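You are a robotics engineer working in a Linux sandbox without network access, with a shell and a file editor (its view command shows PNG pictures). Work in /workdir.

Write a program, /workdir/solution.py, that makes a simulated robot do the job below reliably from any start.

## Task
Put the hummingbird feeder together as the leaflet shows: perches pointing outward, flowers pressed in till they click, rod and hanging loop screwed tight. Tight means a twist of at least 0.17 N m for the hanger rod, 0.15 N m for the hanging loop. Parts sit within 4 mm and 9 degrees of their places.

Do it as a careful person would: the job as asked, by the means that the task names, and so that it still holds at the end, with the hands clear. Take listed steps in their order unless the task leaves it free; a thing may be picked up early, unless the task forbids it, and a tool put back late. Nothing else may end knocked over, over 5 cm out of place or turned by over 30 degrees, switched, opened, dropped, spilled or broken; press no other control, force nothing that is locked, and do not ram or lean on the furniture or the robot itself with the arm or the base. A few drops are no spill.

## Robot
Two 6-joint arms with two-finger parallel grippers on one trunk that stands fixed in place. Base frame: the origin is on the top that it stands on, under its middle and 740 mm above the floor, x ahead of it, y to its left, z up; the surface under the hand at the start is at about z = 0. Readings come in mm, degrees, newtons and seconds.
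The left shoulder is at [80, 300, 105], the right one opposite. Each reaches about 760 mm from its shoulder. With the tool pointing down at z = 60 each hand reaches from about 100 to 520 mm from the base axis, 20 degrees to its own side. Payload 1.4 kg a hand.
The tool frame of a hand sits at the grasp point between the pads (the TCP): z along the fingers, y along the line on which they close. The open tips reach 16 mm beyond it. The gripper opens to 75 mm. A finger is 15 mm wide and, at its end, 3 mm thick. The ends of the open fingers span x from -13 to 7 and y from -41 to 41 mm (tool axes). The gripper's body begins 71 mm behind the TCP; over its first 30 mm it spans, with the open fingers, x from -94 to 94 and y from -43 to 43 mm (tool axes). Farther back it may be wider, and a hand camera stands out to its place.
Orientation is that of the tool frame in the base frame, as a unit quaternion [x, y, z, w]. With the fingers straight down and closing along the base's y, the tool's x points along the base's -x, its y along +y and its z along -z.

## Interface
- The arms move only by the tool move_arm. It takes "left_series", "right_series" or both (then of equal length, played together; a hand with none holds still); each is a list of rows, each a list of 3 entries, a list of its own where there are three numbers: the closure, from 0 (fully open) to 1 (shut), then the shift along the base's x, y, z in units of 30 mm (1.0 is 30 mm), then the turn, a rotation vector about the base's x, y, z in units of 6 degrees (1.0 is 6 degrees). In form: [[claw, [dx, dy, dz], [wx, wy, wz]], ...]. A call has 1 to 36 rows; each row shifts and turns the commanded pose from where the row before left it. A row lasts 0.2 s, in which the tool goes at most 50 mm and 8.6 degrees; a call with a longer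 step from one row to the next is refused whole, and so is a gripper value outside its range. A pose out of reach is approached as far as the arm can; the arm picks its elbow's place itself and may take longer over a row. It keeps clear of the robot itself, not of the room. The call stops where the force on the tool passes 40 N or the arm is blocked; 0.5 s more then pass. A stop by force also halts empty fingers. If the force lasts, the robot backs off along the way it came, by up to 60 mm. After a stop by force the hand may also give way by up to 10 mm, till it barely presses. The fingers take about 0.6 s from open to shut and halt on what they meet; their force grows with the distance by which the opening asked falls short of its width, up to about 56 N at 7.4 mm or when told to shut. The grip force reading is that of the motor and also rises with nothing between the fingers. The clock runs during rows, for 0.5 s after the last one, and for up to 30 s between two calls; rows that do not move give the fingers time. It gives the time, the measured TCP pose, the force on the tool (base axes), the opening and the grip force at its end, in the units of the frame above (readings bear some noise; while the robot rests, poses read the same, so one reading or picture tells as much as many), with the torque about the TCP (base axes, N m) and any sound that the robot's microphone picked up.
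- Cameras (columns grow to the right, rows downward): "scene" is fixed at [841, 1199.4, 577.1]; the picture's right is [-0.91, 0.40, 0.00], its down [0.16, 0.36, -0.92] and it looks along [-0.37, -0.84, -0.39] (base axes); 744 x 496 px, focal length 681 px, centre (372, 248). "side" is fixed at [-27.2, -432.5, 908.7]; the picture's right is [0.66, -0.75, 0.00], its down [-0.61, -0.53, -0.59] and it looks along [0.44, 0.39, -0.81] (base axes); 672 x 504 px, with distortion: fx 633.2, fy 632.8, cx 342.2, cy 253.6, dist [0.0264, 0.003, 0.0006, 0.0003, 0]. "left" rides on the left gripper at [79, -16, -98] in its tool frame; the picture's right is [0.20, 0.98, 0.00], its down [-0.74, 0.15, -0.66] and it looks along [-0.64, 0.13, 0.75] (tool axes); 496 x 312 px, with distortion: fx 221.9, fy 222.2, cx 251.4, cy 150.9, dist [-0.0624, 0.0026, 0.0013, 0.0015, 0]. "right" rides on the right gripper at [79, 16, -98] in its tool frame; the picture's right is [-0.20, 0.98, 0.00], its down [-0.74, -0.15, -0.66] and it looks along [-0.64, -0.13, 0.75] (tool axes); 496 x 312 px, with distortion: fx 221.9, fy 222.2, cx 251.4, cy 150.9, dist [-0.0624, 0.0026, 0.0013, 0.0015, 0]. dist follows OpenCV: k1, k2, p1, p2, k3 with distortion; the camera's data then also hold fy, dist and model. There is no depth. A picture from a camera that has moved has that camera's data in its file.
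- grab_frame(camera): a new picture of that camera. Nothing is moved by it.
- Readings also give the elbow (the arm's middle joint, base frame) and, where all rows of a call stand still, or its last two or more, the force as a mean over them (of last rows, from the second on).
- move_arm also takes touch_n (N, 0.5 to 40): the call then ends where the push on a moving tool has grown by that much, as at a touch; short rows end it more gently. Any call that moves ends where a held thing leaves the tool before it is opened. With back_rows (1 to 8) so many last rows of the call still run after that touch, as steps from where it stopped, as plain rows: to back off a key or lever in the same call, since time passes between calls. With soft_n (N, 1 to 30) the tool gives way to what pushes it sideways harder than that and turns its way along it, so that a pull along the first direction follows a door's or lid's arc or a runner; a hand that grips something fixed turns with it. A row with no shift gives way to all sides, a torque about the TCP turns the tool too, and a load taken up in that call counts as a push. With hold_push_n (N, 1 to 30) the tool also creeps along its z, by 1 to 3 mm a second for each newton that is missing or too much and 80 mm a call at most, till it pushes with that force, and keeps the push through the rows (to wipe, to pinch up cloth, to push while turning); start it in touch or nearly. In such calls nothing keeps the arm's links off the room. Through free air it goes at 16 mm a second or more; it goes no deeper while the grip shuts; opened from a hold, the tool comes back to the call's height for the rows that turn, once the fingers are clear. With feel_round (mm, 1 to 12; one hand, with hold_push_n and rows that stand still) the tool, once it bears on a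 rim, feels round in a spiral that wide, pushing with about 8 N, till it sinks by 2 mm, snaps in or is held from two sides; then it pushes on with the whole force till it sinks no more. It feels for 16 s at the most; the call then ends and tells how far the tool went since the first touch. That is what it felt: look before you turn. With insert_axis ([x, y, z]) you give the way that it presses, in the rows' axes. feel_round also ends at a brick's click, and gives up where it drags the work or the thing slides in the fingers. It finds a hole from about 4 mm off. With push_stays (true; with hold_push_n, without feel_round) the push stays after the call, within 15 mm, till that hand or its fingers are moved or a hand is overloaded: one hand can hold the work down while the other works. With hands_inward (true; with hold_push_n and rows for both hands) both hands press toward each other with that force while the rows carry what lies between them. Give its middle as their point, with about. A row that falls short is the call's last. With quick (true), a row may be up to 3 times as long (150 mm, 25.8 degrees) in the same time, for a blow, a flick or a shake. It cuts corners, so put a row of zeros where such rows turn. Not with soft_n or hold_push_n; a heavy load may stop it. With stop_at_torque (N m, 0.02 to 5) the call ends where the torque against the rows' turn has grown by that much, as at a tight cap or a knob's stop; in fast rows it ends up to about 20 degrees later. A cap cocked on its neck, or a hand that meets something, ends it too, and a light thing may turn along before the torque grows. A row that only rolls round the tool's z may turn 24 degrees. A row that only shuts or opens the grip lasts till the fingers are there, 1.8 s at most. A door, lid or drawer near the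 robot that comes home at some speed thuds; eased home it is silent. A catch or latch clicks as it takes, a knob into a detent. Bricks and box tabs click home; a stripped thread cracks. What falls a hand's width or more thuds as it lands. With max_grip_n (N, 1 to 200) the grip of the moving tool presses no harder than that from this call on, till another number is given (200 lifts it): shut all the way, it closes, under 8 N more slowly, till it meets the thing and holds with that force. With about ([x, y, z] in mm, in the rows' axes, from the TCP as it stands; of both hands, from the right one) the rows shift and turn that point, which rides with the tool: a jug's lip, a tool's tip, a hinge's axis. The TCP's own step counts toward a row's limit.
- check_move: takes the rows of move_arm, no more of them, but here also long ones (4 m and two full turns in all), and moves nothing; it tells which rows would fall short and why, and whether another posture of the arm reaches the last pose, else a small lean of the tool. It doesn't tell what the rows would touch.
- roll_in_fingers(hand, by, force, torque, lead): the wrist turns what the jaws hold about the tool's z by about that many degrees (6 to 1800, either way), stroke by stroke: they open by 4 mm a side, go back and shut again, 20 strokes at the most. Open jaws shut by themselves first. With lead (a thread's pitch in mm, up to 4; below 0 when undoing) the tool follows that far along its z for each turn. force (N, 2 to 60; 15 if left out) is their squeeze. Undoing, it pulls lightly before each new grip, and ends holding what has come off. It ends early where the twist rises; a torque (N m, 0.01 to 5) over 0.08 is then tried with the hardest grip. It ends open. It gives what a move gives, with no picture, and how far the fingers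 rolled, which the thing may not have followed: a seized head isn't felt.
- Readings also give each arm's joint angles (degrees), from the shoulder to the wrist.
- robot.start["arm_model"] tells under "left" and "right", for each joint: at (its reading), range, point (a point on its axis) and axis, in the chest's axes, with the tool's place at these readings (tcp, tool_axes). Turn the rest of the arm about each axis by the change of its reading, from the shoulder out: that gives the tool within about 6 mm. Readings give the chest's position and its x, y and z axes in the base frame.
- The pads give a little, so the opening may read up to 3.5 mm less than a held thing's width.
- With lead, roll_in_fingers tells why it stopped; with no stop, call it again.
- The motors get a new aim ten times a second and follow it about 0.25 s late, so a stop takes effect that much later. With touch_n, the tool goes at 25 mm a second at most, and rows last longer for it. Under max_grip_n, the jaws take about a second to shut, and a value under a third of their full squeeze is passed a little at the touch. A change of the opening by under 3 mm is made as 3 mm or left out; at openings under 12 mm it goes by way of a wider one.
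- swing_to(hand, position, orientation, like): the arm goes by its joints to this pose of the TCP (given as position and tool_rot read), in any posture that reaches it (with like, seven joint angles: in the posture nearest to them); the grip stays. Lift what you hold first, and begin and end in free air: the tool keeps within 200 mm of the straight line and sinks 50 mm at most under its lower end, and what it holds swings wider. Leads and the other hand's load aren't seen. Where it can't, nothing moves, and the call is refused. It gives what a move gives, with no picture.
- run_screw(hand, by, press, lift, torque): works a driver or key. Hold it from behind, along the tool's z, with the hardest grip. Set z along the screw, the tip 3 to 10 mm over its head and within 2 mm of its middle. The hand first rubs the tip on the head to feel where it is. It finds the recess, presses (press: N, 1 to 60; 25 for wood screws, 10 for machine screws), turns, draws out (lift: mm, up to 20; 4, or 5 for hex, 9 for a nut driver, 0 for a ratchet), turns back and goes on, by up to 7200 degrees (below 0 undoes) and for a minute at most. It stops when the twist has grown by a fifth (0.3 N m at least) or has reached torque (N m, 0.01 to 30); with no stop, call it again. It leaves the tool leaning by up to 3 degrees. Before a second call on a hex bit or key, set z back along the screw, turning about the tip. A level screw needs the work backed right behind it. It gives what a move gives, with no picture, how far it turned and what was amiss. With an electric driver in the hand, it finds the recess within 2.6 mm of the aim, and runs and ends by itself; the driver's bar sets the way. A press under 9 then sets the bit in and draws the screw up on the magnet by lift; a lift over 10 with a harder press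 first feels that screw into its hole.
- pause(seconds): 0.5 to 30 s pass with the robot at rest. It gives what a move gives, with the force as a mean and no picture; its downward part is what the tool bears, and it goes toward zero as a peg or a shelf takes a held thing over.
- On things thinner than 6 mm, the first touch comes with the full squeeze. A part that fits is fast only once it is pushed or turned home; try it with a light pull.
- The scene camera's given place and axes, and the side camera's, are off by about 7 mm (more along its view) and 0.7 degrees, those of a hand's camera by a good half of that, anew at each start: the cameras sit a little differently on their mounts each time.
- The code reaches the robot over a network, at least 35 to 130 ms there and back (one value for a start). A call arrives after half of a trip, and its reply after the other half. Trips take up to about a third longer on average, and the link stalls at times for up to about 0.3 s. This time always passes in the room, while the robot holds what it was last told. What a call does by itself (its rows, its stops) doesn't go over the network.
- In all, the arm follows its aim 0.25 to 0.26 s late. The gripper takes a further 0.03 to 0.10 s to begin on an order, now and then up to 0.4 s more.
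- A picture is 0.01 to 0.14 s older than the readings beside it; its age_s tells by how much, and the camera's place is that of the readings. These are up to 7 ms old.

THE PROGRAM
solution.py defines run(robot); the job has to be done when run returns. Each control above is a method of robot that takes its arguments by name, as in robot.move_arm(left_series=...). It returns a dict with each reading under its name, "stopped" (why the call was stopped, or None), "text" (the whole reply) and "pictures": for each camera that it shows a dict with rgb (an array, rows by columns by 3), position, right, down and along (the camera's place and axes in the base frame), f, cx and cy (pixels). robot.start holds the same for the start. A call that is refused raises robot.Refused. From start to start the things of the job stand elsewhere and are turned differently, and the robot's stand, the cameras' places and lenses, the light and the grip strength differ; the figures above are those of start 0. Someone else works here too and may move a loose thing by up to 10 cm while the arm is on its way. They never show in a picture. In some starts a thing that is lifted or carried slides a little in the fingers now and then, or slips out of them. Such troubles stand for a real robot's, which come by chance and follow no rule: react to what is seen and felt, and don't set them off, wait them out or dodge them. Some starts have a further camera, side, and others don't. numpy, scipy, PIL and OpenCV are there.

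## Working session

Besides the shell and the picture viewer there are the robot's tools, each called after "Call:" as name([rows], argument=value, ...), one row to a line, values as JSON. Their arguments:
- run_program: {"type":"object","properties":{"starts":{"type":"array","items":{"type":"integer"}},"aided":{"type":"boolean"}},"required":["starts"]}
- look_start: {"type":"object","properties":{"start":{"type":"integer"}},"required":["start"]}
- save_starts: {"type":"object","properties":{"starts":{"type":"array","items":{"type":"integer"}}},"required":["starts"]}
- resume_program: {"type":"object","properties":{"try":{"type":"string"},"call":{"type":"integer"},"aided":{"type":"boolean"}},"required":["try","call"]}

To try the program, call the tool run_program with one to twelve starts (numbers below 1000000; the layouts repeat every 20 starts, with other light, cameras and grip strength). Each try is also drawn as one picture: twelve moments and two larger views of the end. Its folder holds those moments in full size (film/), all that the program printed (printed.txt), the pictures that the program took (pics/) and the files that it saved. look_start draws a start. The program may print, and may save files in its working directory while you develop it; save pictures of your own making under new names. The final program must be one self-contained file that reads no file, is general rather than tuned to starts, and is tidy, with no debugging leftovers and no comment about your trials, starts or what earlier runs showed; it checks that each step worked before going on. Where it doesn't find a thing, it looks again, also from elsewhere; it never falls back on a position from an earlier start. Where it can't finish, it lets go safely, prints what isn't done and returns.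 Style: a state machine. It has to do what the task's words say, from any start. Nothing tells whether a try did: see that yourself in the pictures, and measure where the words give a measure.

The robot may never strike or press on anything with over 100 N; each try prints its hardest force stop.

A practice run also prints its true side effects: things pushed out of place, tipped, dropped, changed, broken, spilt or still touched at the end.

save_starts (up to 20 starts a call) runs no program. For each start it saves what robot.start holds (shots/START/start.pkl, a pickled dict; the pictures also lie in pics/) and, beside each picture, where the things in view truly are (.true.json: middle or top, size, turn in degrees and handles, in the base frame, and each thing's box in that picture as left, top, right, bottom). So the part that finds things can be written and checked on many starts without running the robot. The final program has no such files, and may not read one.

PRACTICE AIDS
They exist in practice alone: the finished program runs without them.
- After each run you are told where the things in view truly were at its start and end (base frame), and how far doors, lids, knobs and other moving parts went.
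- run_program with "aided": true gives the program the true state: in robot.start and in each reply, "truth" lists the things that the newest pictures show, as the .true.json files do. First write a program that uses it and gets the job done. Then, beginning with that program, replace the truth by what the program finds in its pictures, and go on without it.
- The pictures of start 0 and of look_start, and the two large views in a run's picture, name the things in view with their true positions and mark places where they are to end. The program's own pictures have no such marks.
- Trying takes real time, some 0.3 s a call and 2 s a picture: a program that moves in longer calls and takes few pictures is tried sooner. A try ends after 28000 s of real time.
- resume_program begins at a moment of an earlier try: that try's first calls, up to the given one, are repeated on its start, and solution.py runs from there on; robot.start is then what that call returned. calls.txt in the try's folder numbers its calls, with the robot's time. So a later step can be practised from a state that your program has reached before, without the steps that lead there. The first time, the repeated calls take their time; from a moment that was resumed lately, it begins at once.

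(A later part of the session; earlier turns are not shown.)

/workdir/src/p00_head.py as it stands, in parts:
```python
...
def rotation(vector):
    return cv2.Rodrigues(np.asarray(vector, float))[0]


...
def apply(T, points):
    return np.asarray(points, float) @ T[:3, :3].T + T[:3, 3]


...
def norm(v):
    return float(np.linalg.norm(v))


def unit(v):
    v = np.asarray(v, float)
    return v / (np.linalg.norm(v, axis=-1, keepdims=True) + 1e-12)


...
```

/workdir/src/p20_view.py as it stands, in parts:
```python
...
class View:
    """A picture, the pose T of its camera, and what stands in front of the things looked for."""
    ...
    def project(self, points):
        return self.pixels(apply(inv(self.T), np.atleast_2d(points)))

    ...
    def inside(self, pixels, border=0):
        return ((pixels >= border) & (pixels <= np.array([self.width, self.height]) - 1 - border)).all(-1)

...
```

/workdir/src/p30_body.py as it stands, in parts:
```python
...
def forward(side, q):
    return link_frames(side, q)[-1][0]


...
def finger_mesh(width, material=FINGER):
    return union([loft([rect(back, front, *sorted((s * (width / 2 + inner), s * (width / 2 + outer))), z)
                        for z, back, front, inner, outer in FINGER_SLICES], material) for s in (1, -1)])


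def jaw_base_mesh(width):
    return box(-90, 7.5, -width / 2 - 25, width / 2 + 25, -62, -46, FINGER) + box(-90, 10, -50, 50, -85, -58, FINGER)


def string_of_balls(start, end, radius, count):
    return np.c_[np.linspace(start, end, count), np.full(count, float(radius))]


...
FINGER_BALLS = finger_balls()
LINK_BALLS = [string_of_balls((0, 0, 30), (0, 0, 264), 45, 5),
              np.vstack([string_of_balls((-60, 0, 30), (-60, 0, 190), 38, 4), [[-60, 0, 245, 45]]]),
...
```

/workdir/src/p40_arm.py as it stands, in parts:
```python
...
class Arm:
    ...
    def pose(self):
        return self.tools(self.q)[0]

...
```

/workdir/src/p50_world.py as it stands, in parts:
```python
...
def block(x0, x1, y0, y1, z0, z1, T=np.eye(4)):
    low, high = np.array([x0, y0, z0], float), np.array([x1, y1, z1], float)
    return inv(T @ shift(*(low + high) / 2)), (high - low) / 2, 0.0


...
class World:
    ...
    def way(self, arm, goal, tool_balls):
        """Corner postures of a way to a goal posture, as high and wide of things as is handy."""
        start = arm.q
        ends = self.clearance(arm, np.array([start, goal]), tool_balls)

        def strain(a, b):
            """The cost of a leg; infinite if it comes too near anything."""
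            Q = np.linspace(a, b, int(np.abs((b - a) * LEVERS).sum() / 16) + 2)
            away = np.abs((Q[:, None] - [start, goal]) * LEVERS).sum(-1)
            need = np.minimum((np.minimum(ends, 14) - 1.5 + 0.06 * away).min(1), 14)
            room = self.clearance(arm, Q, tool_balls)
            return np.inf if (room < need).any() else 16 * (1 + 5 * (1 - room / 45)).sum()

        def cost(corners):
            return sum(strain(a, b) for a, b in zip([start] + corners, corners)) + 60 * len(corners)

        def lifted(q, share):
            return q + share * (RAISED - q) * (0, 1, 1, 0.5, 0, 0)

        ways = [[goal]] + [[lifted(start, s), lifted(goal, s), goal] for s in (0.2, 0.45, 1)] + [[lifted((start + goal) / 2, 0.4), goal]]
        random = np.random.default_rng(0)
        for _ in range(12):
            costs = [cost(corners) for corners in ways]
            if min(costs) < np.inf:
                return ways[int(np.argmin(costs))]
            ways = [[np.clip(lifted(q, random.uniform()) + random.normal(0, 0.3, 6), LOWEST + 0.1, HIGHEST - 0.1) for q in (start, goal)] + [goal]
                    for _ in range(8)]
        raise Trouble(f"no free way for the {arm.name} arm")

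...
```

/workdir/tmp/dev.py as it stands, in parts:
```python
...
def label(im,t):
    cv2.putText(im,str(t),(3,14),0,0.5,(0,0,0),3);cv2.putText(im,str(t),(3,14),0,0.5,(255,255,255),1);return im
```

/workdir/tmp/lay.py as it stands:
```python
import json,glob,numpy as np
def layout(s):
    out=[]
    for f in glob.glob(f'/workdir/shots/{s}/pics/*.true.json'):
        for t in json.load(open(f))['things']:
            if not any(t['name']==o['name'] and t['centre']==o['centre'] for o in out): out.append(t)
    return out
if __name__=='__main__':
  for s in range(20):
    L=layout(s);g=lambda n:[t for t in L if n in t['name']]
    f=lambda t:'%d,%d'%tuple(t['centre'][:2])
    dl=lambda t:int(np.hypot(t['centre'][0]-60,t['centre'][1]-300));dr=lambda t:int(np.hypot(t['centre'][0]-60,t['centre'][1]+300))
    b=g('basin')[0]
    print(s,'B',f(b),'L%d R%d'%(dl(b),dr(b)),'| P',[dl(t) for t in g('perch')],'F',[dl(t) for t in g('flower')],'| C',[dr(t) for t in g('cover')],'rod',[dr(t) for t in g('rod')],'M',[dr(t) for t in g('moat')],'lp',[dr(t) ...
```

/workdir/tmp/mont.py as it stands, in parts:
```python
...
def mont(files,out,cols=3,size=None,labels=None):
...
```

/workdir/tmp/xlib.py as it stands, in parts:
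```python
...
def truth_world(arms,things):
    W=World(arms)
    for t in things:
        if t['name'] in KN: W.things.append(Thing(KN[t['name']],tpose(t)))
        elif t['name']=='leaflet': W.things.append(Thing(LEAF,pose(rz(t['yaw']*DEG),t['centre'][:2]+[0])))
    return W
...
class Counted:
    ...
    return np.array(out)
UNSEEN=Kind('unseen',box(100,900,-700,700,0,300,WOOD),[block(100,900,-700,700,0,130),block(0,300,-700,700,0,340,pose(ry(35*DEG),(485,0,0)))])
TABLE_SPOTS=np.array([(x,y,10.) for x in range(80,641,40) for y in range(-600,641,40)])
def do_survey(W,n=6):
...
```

```bash
cd /workdir; python3 - <<'EOF'
s=open('/workdir/src/p50_world.py').read()
s=s.replace('''        def strain(a, b):''','''        def strain(a, b, wish):''')
s=s.replace('''need = np.minimum((np.minimum(ends, 14) - 1.5 + 0.06 * away).min(1), 14)''','''need = np.minimum((np.minimum(ends, wish) - 1.5 + 0.005 * (wish - 5) * away).min(1), wish)''')
s=s.replace('''        def cost(corners):
            return sum(strain(a, b) for a, b in zip([start] + corners, corners)) + 60 * len(corners)
''','''        def cost(corners, wish):
            total = 60 * len(corners)
            for a, b in zip([start] + corners, corners):
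                total += strain(a, b, wish) if total < np.inf else 0
            return total
''')
s=s.replace('''        ways = [[goal]] + [[lifted(start, s), lifted(goal, s), goal] for s in (0.2, 0.45, 1)] + [[lifted((start + goal) / 2, 0.4), goal]]
        random = np.random.default_rng(0)
        for _ in range(12):
            costs = [cost(corners) for corners in ways]
            if min(costs) < np.inf:
                return ways[int(np.argmin(costs))]
            ways = [[np.clip(lifted(q, random.uniform()) + random.normal(0, 0.3, 6), LOWEST + 0.1, HIGHEST - 0.1) for q in (start, goal)] + [goal]
                    for _ in range(8)]
''','''        def astray(q):
            return np.clip(lifted(q, random.uniform()) + random.normal(0, 0.3, 6) * random.uniform(), LOWEST + 0.1, HIGHEST - 0.1)

        plain = [[goal], [lifted((start + goal) / 2, 0.4), goal]] + [[lifted(start, s), lifted(goal, s), goal] for s in (0.2, 0.45, 1)]
        random = np.random.default_rng(0)
        for wish in (16, 10, 5):
            for batch in range(5):
                ways = [[astray(start), astray(goal), goal] for _ in range(10)] if batch else plain
                costs = [cost(corners, wish) for corners in ways]
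                if min(costs) < np.inf:
                    return ways[int(np.argmin(costs))]
''')
s=s.replace("LINK_BALLS = [string_of_balls((0, 0, 30), (0, 0, 264), 45, 5)","XX")
open('/workdir/src/p50_world.py','w').write(s)
s=open('/workdir/tmp/xlib.py').read()
s=s.replace("block(100,900,-700,700,0,130)","block(260,900,-700,700,0,130),block(0,900,-700,700,0,45)")
s+='''
class Mock:
    """kinematic stand-in for planner tests"""
    class Refused(Exception): pass
    def __init__(s,n):
        s.start=pickle.load(open(f'/workdir/shots/{n}/start.pkl','rb'));s.r=dict(s.start);s.r['stopped']=None;s.r['clock']=0.
        s.T={h:pose(Rotation.from_quat(s.r[h+'_tool_rot']).as_matrix(),s.r[h+'_position']) for h in SIDES}
    def out(s):
        for h,T in s.T.items(): s.r[h+'_position']=T[:3,3].tolist();s.r[h+'_tool_rot']=Rotation.from_matrix(T[:3,:3]).as_quat().tolist()
        return dict(s.r)
    def swing_to(s,**k): return s.out()
    def grab_frame(s,camera): return s.out()
    def move_arm(s,left_series=(),right_series=(),**k):
        for h,rows in (('left',left_series),('right',right_series)):
            for g,d,w in rows:
                T=s.T[h];s.T[h]=pose(rotation(np.array(w)*6*DEG)@T[:3,:3],T[:3,3]+np.array(d)*30);s.r[h+'_grip_width']=75*(1-g);s.r['clock']+=.2
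        s.r['clock']+=.6;return s.out()
'''
open('/workdir/tmp/xlib.py','w').write(s)
EOF
cat > tmp/t1.py <<'EOF'
from xlib import *
for S in (0,3,12,8,9,13):
    robot=Counted(Mock(S));arms=[Arm(robot,'left'),Arm(robot,'right')];W=truth_world(arms,layout(S));t0=time.time()
    vs=do_survey(W);print(S,robot.last['clock'],time.time()-t0)
    if S==0:
        for v in vs: print(v.bent/DEG,v.T[:3,3],v.T[:3,2])
EOF
cd tmp; python3 t1.py
```

```text
0 86.40000000000056 0.7085599899291992
[  39.47   34.29   57.31   67.16  -40.69 -104.7 ] [511.56 502.37 346.21] [ 0.09  0.01 -1.  ]
[ 49.78  -1.05 108.27  65.79 -42.44 -92.64] [353.02 436.8  315.13] [ 0.   -0.06 -1.  ]
[ -7.21 -26.67 117.02  69.34 -40.42 -58.5 ] [160.52 156.45 333.2 ] [ 0.54 -0.09 -0.84]
[ -29.26   16.1    83.14   64.96  -39.46 -107.83] [355.08 -13.39 340.12] [-0.06 -0.01 -1.  ]
[12.   -3.66 97.5  81.35 35.55 92.35] [270.95 487.43 354.01] [ 0.2  -0.05 -0.98]
[-45.17 -19.66 118.76  80.22  42.35 100.11] [290.01 262.62 333.65] [ 0.04 -0.   -1.  ]
[-18.86 -20.84 105.44  80.12 -19.34 -96.12] [ 191.88 -492.    340.53] [ 0.41  0.25 -0.88]
[  61.62    0.86  102.4    75.05  -38.88 -105.  ] [ 320.89 -107.07  322.23] [-0.04  0.01 -1.  ]
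[ 51.28  -6.01 109.45  57.61  24.17  69.68] [106.8  -21.46 278.64] [ 0.47  0.14 -0.87]
[34.86 26.96 72.45 76.7  37.44 95.5 ] [328.7   53.78 307.25] [-0.08 -0.1  -0.99]
[-12.31   9.52  82.12  78.74  19.95  69.52] [ 381.19 -230.5   318.87] [ 0.17 -0.4  -0.9 ]
[-45.08 -19.8  118.69  80.67  42.37 100.26] [ 309.19 -362.23  330.74] [-0.13  0.21 -0.97]
3 86.40000000000056 0.6395697593688965
12 86.40000000000056 0.6398601531982422
8 85.20000000000057 0.6772639751434326
9 85.40000000000056 0.6687698364257812
13 85.60000000000056 0.6603541374206543
```

Call:
run_program(starts=[0,3,12], aided=true)

```text
start 0: the program ran to its end; ended at 647 s after 220 calls; force stops 0; side effects: none; picture: runs/021_start0/film.png
truly, at the start (base frame, mm): feeder basin middle [428.0, 37.0, 34.0], turned -9.0 degrees; feeder cover middle [224.0, -247.0, 10.0], turned -66.0 degrees; bird perch middle [593.0, 464.0, 6.0], turned 56.0 degrees; bird perch middle [498.0, 214.0, 6.0], turned 81.0 degrees; bird perch middle [168.0, 180.0, 6.0], turned 112.0 degrees; bird perch middle [178.0, 259.0, 6.0], turned 154.0 degrees; ant moat middle [504.0, -377.0, 16.0], turned 89.0 degrees; feeding flower middle [265.0, 126.0, 11.0], turned -150.0 degrees; feeding flower middle [234.0, 53.0, 11.0], turned -84.0 degrees; feeding flower middle [502.0, 318.0, 11.0], turned -155.0 degrees; feeding flower middle [275.0, 313.0, 11.0], turned -56.0 degrees; hanger rod middle [470.0, -210.0, 66.0], turned -90.0 degrees; hanging loop middle [510.0, -124.0, 8.0], turned 135.0 degrees; leaflet middle [672.0, 12.0, 133.0], turned -92.0 degrees
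truly, at the end (base frame, mm): feeder basin middle [428.0, 37.0, 34.0], turned -9.0 degrees; feeder cover middle [224.0, -247.0, 10.0], turned -66.0 degrees; bird perch middle [593.0, 464.0, 6.0], turned 56.0 degrees; bird perch middle [498.0, 214.0, 6.0], turned 81.0 degrees; bird perch middle [168.0, 180.0, 6.0], turned 112.0 degrees; bird perch middle [178.0, 259.0, 6.0], turned 154.0 degrees; ant moat middle [504.0, -377.0, 16.0], turned 89.0 degrees; feeding flower middle [265.0, 126.0, 11.0], turned -150.0 degrees; feeding flower middle [234.0, 53.0, 11.0], turned -84.0 degrees; feeding flower middle [502.0, 318.0, 11.0], turned -155.0 degrees; feeding flower middle [275.0, 313.0, 11.0], turned -56.0 degrees; hanger rod middle [470.0, -210.0, 66.0], turned -90.0 degrees; hanging loop middle [510.0, -124.0, 8.0], turned 135.0 degrees
survey 88.7 41.48599314689636
[1.4 1.3 1.6 4.1 1.9 2.5 2.6 1.9 2.8 1.4 2.4 2.1 1.7 2.  4.3 2.8]
94

start 3: the program ran to its end; ended at 640 s after 221 calls; force stops 0; side effects: none; picture: runs/021_start3/film.png
truly, at the start (base frame, mm): feeder basin middle [417.0, -127.0, 34.0], turned 173.0 degrees; feeder cover middle [297.0, -401.0, 10.0], turned 176.0 degrees; bird perch middle [156.0, 252.0, 6.0], turned -139.0 degrees; bird perch middle [172.0, 192.0, 6.0], turned 65.0 degrees; bird perch middle [333.0, 72.0, 14.0], turned -18.0 degrees; bird perch middle [224.0, -67.0, 6.0], turned 135.0 degrees; ant moat middle [529.0, -478.0, 10.0], turned 34.0 degrees; feeding flower middle [475.0, 303.0, 11.0], turned -72.0 degrees; feeding flower middle [465.0, 161.0, 11.0], turned 39.0 degrees; feeding flower middle [463.0, 59.0, 11.0], turned 14.0 degrees; feeding flower middle [217.0, 37.0, 11.0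], turned -5.0 degrees; hanger rod middle [470.0, -310.0, 66.0], turned -90.0 degrees; hanging loop middle [248.0, -168.0, 8.0], turned -12.0 degrees; leaflet middle [669.0, -3.0, 133.0], turned -94.0 degrees
truly, at the end (base frame, mm): feeder basin middle [417.0, -127.0, 34.0], turned 173.0 degrees; feeder cover middle [297.0, -401.0, 10.0], turned 176.0 degrees; bird perch middle [156.0, 252.0, 6.0], turned -139.0 degrees; bird perch middle [172.0, 192.0, 6.0], turned 65.0 degrees; bird perch middle [333.0, 72.0, 14.0], turned -18.0 degrees; bird perch middle [224.0, -67.0, 6.0], turned 135.0 degrees; ant moat middle [529.0, -478.0, 10.0], turned 34.0 degrees; feeding flower middle [475.0, 303.0, 11.0], turned -72.0 degrees; feeding flower middle [465.0, 161.0, 11.0], turned 39.0 degrees; feeding flower middle [463.0, 59.0, 11.0], turned 14.0 degrees; feeding flower middle [217.0, 37.0, 11.0], turned -5.0 degrees; hanger rod middle [470.0, -310.0, 66.0], turned -90.0 degrees; hanging loop middle [248.0, -168.0, 8.0], turned -12.0 degrees
survey 88.5 42.50404214859009
[2.5 2.  1.6 1.  0.9 1.4 1.6 2.8 2.7 1.5 2.1 4.1 1.1 3.  1.3]
94

start 12: the program crashed; ended at 261 s after 92 calls; force stops 0; side effects: none; picture: runs/021_start12/film.png
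truly, at the start (base frame, mm): feeder basin middle [349.0, 189.0, 34.0], turned 115.0 degrees; feeder cover middle [164.0, -61.0, 10.0], turned -148.0 degrees; bird perch middle [247.0, 454.0, 12.0], turned -40.0 degrees; bird perch middle [283.0, 629.0, 6.0], turned 46.0 degrees; bird perch middle [287.0, 359.0, 15.0], turned 0.0 degrees; bird perch middle [156.0, 195.0, 6.0], turned 165.0 degrees; ant moat middle [500.0, -134.0, 10.0], turned 101.0 degrees; feeding flower middle [206.0, 360.0, 11.0], turned -70.0 degrees; feeding flower middle [467.0, 387.0, 11.0], turned 121.0 degrees; feeding flower middle [455.0, 546.0, 11.0], turned 113.0 degrees; feeding flower middle [408.0, 390.0, 11.0], turned -66.0 degrees; hanger rod middle [420.0, -60.0, 66.0], turned -90.0 degrees; hanging loop middle [407.0, -150.0, 19.0], turned -34.0 degrees; leaflet middle [620.0, 158.0, 133.0], turned -87.0 degrees
truly, at the end (base frame, mm): feeder basin middle [349.0, 189.0, 34.0], turned 115.0 degrees; feeder cover middle [164.0, -61.0, 10.0], turned -148.0 degrees; bird perch middle [247.0, 454.0, 12.0], turned -40.0 degrees; bird perch middle [283.0, 629.0, 6.0], turned 46.0 degrees; bird perch middle [287.0, 359.0, 15.0], turned 0.0 degrees; bird perch middle [156.0, 195.0, 6.0], turned 165.0 degrees; ant moat middle [500.0, -134.0, 10.0], turned 101.0 degrees; feeding flower middle [206.0, 360.0, 11.0], turned -70.0 degrees; feeding flower middle [467.0, 387.0, 11.0], turned 121.0 degrees; feeding flower middle [455.0, 546.0, 11.0], turned 113.0 degrees; feeding flower middle [408.0, 390.0, 11.0], turned -66.0 degrees; hanger rod middle [420.0, -60.0, 66.0], turned -90.0 degrees; hanging loop middle [407.0, -150.0, 19.0], turned -34.0 degrees
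survey 89.4 41.513540744781494
[2.9 1.9 1.8 2.2 1.3 1.2 2.7 4.9 3.9 1.3 1.8 4.9 1.3 2.3 2.1 1.6]
Traceback (most recent call last):
  File "solution.py", line 22, in run
    for q in varied(Q,arm.q,3 if t.kind in(PERCH,FLOWER) else 7): W.go(arm,q);keep(arm.picture(),W,t.kind.name)
                                                                  ~~~~^^^^^^^
  File "/workdir/src/p50_world.py", line 129, in go
    arm.travel(self.way(arm, goal if goal.ndim == 1 else arm.reach(goal), arm.balls()))
    ~~~~~~~~~~^^^^^^^^^^^^^^^^^^^^^^^^^^^^^^^^^^^^^^^^^^^^^^^^^^^^^^^^^^^^^^^^^^^^^^^^^
  File "/workdir/src/p40_arm.py", line 156, in travel
    self.follow(np.array(path))
    ~~~~~~~~~~~^^^^^^^^^^^^^^^^
  File "/workdir/src/p40_arm.py", line 131, in follow
    self.send(np.array(aims), still)
    ~~~~~~~~~^^^^^^^^^^^^^^^^^^^^^^^
  File "/workdir/src/p40_arm.py", line 115, in send
    raise Trouble(f"the {self.name} arm was stopped: {reply['stopped'] or short[0]}")
dev.Trouble: the left arm was stopped: left hand out of reach, approached as far as the arm can
```

```bash
cd /workdir
tail -3 runs/021_start12/calls.txt; ls runs/021_start12/pics | tail -3; python3 - <<'EOF'
import sys;sys.path.insert(0,'tmp')
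from xlib import *
V,C=pickle.load(open('runs/021_start0/v.pkl','rb'))
mont([label(np.ascontiguousarray(v['pic']['rgb'][:,:,::-1]),i) for i,v in enumerate(V[:12])],'tmp/a.png',4)
print([v['tag'] for v in V])
EOF
```

```text
90 254.1 s move_arm
91 254.1 s grab_frame
92 260.7 s move_arm
114_left.png
116_left.json
116_left.png
['survey', 'survey', 'survey', 'survey', 'survey', 'survey', 'survey', 'survey', 'survey', 'survey', 'survey', 'survey', 'basin', 'basin', 'basin', 'basin', 'basin', 'basin', 'basin', 'basin', 'basin', 'basin', 'basin', 'basin', 'basin', 'basin', 'basin', 'basin', 'basin', 'basin', 'basin', 'basin', 'basin', 'basin', 'basin', 'perch', 'perch', 'perch', 'perch', 'perch', 'perch', 'perch', 'perch', 'perch', 'perch', 'perch', 'perch', 'flower', 'flower', 'flower', 'flower', 'flower', 'flower', 'flower', 'flower', 'flower', 'flower', 'flower', 'flower', 'basin', 'basin', 'basin', 'basin', 'basin', 'basin', 'basin', 'cover', 'cover', 'cover', 'cover', 'cover', 'cover', 'cover', 'moat', 'moat', 'moat', 'moat', 'moat', 'moat', 'moat', 'rod', 'rod', 'rod', 'rod', 'rod', 'rod', 'rod', 'loop', 'loop', 'loop', 'loop', 'loop', 'loop', 'loop']
```

View /workdir/tmp/a.png

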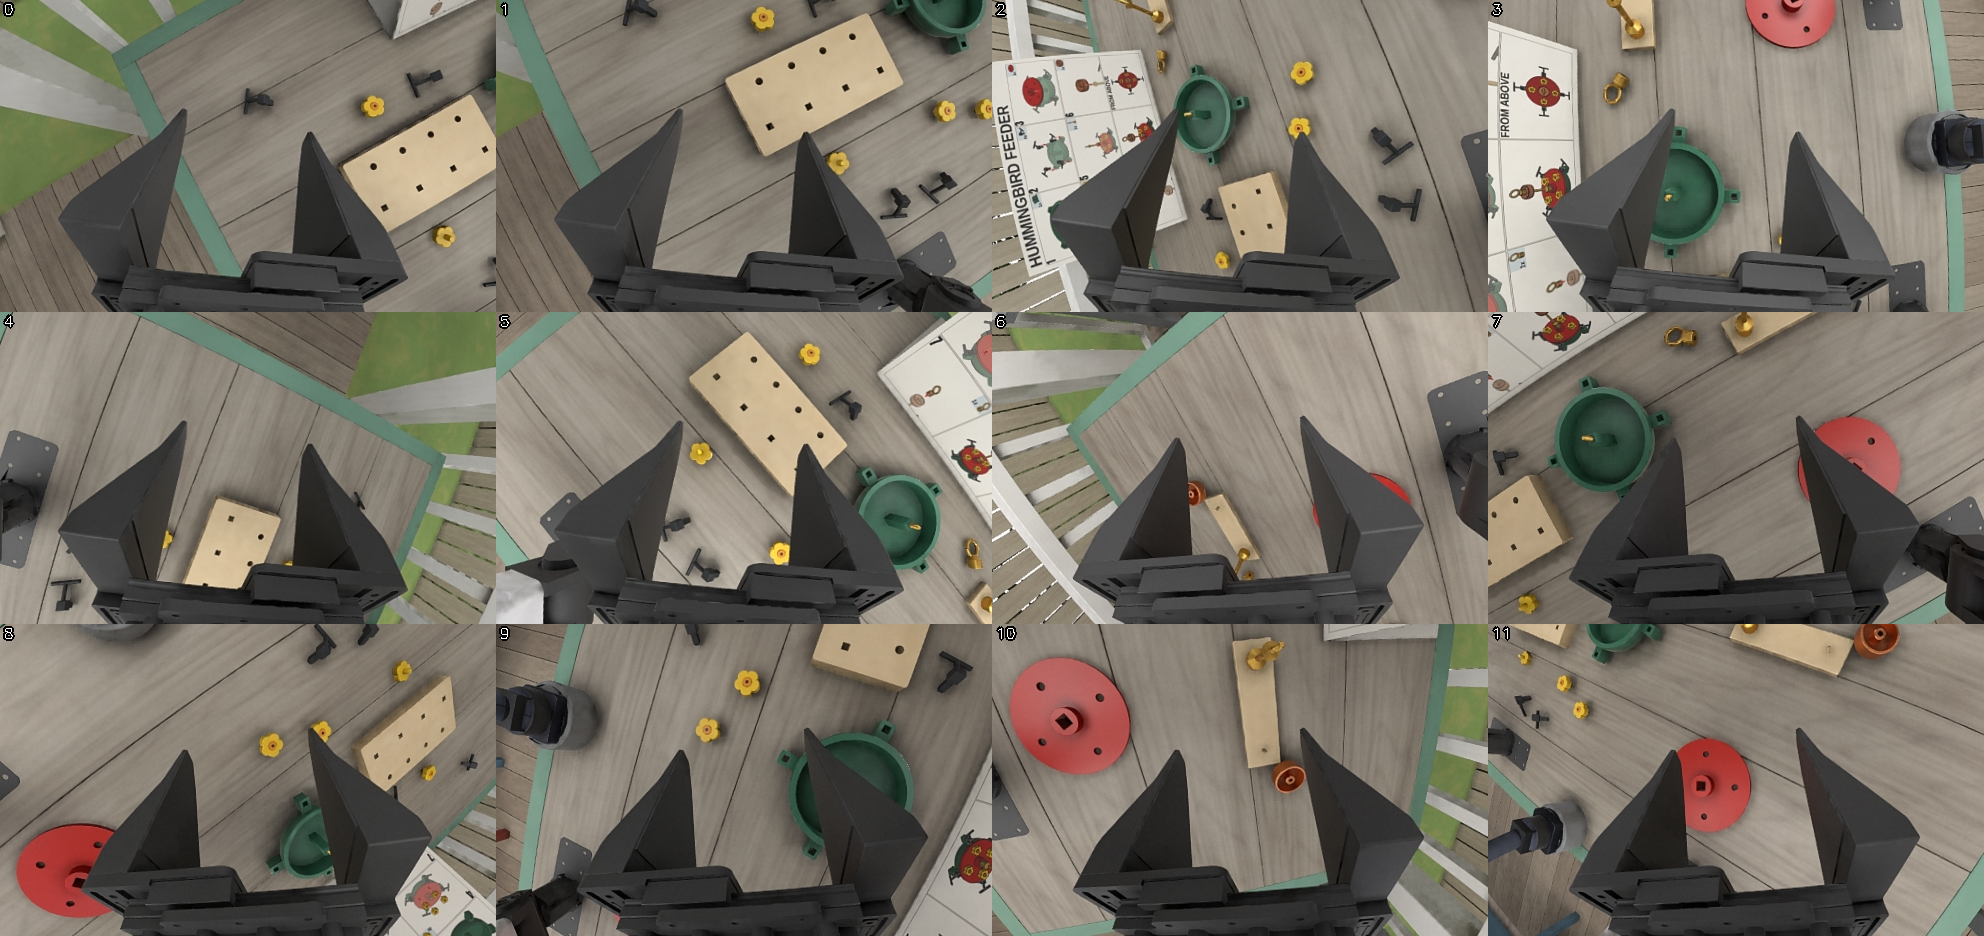

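View /workdir/runs/021_start12/film.png

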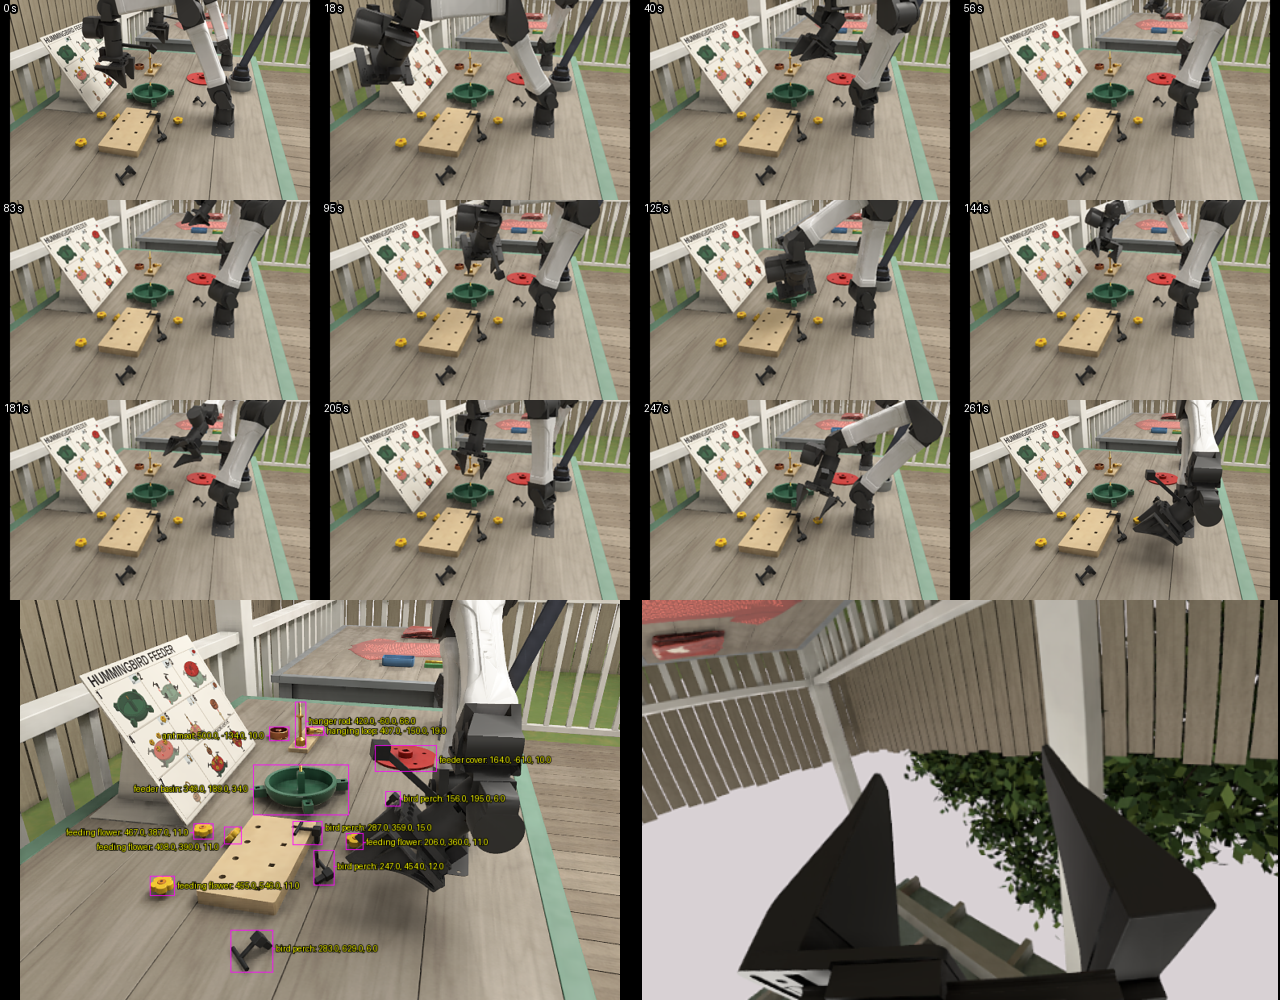

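```bash
cd /workdir; cat > tmp/vlib.py <<'EOF'
from xlib import *
class A0:
    def __init__(s,side,c): s.side=side;s.base,s.offsets,s.mount=c
    def cam(s,bent): return s.base@forward(s.side,bent+s.offsets)@s.mount
def load_views(f):
    V,C=pickle.load(open(f,'rb'));A={1:A0(1,C[0]),-1:A0(-1,C[1])};out=[]
    for d in V:
        a=A[d['side']];v=View(d['pic'],a.cam(d['bent']),(finger_mesh(d['opening'])+jaw_base_mesh(d['opening'])).at(inv(a.mount)))
        v.arm,v.bent,v.opening,v.tag=a,d['bent'],d['opening'],d['tag'];out.append(v)
    return out,A
def crop(v,p,mm,size=330,gam=.75):
    c=v.project(p)[0];half=mm*222/apply(inv(v.T),p)[2];s=size/2/half
    im=cv2.warpAffine(np.ascontiguousarray(v.rgb[:,:,::-1]),np.array([[s,0,(half-c[0])*s],[0,s,(half-c[1])*s]],float),(size,size),flags=cv2.INTER_CUBIC)
    return (255*(np.clip(im,0,255)/255.)**gam).astype(np.uint8)
EOF
cd tmp; python3 - <<'EOF'
from vlib import *
ims=[]
for S in (0,3):
    V,A=load_views(f'/workdir/runs/021_start{S}/v.pkl');W=truth_world([],layout(S))
    def best(t,n,p,mm):
        vs=[v for v in V if v.tag==t.kind.name and v.inside(v.project(p),30)[0] and norm(v.T[:3,3]-p)<230]
        vs.sort(key=lambda v:unit(v.T[:3,3]-p)[2])
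        for v in vs[:n-1]+vs[-1:]: ims.append(crop(v,p,mm))
    if S==0:
        t=[t for t in W.all(FLOWER) if t.T[2,2]<0][0];best(t,3,t.centre,22)
        t=W.all(BASIN)[0];best(t,3,t.centre+[0,0,20],22)
    t=W.all(ROD)[0];best(t,3,t.centre+[0,0,35],30);best(t,3,t.centre-[0,0,40],30)
    if S==3:
        t=W.all(LOOP)[0];best(t,3,t.centre,30);t=W.all(MOAT)[0];best(t,3,t.centre,32)
mont(ims,'a.png',6)
EOF
```

```text
(no output)
```

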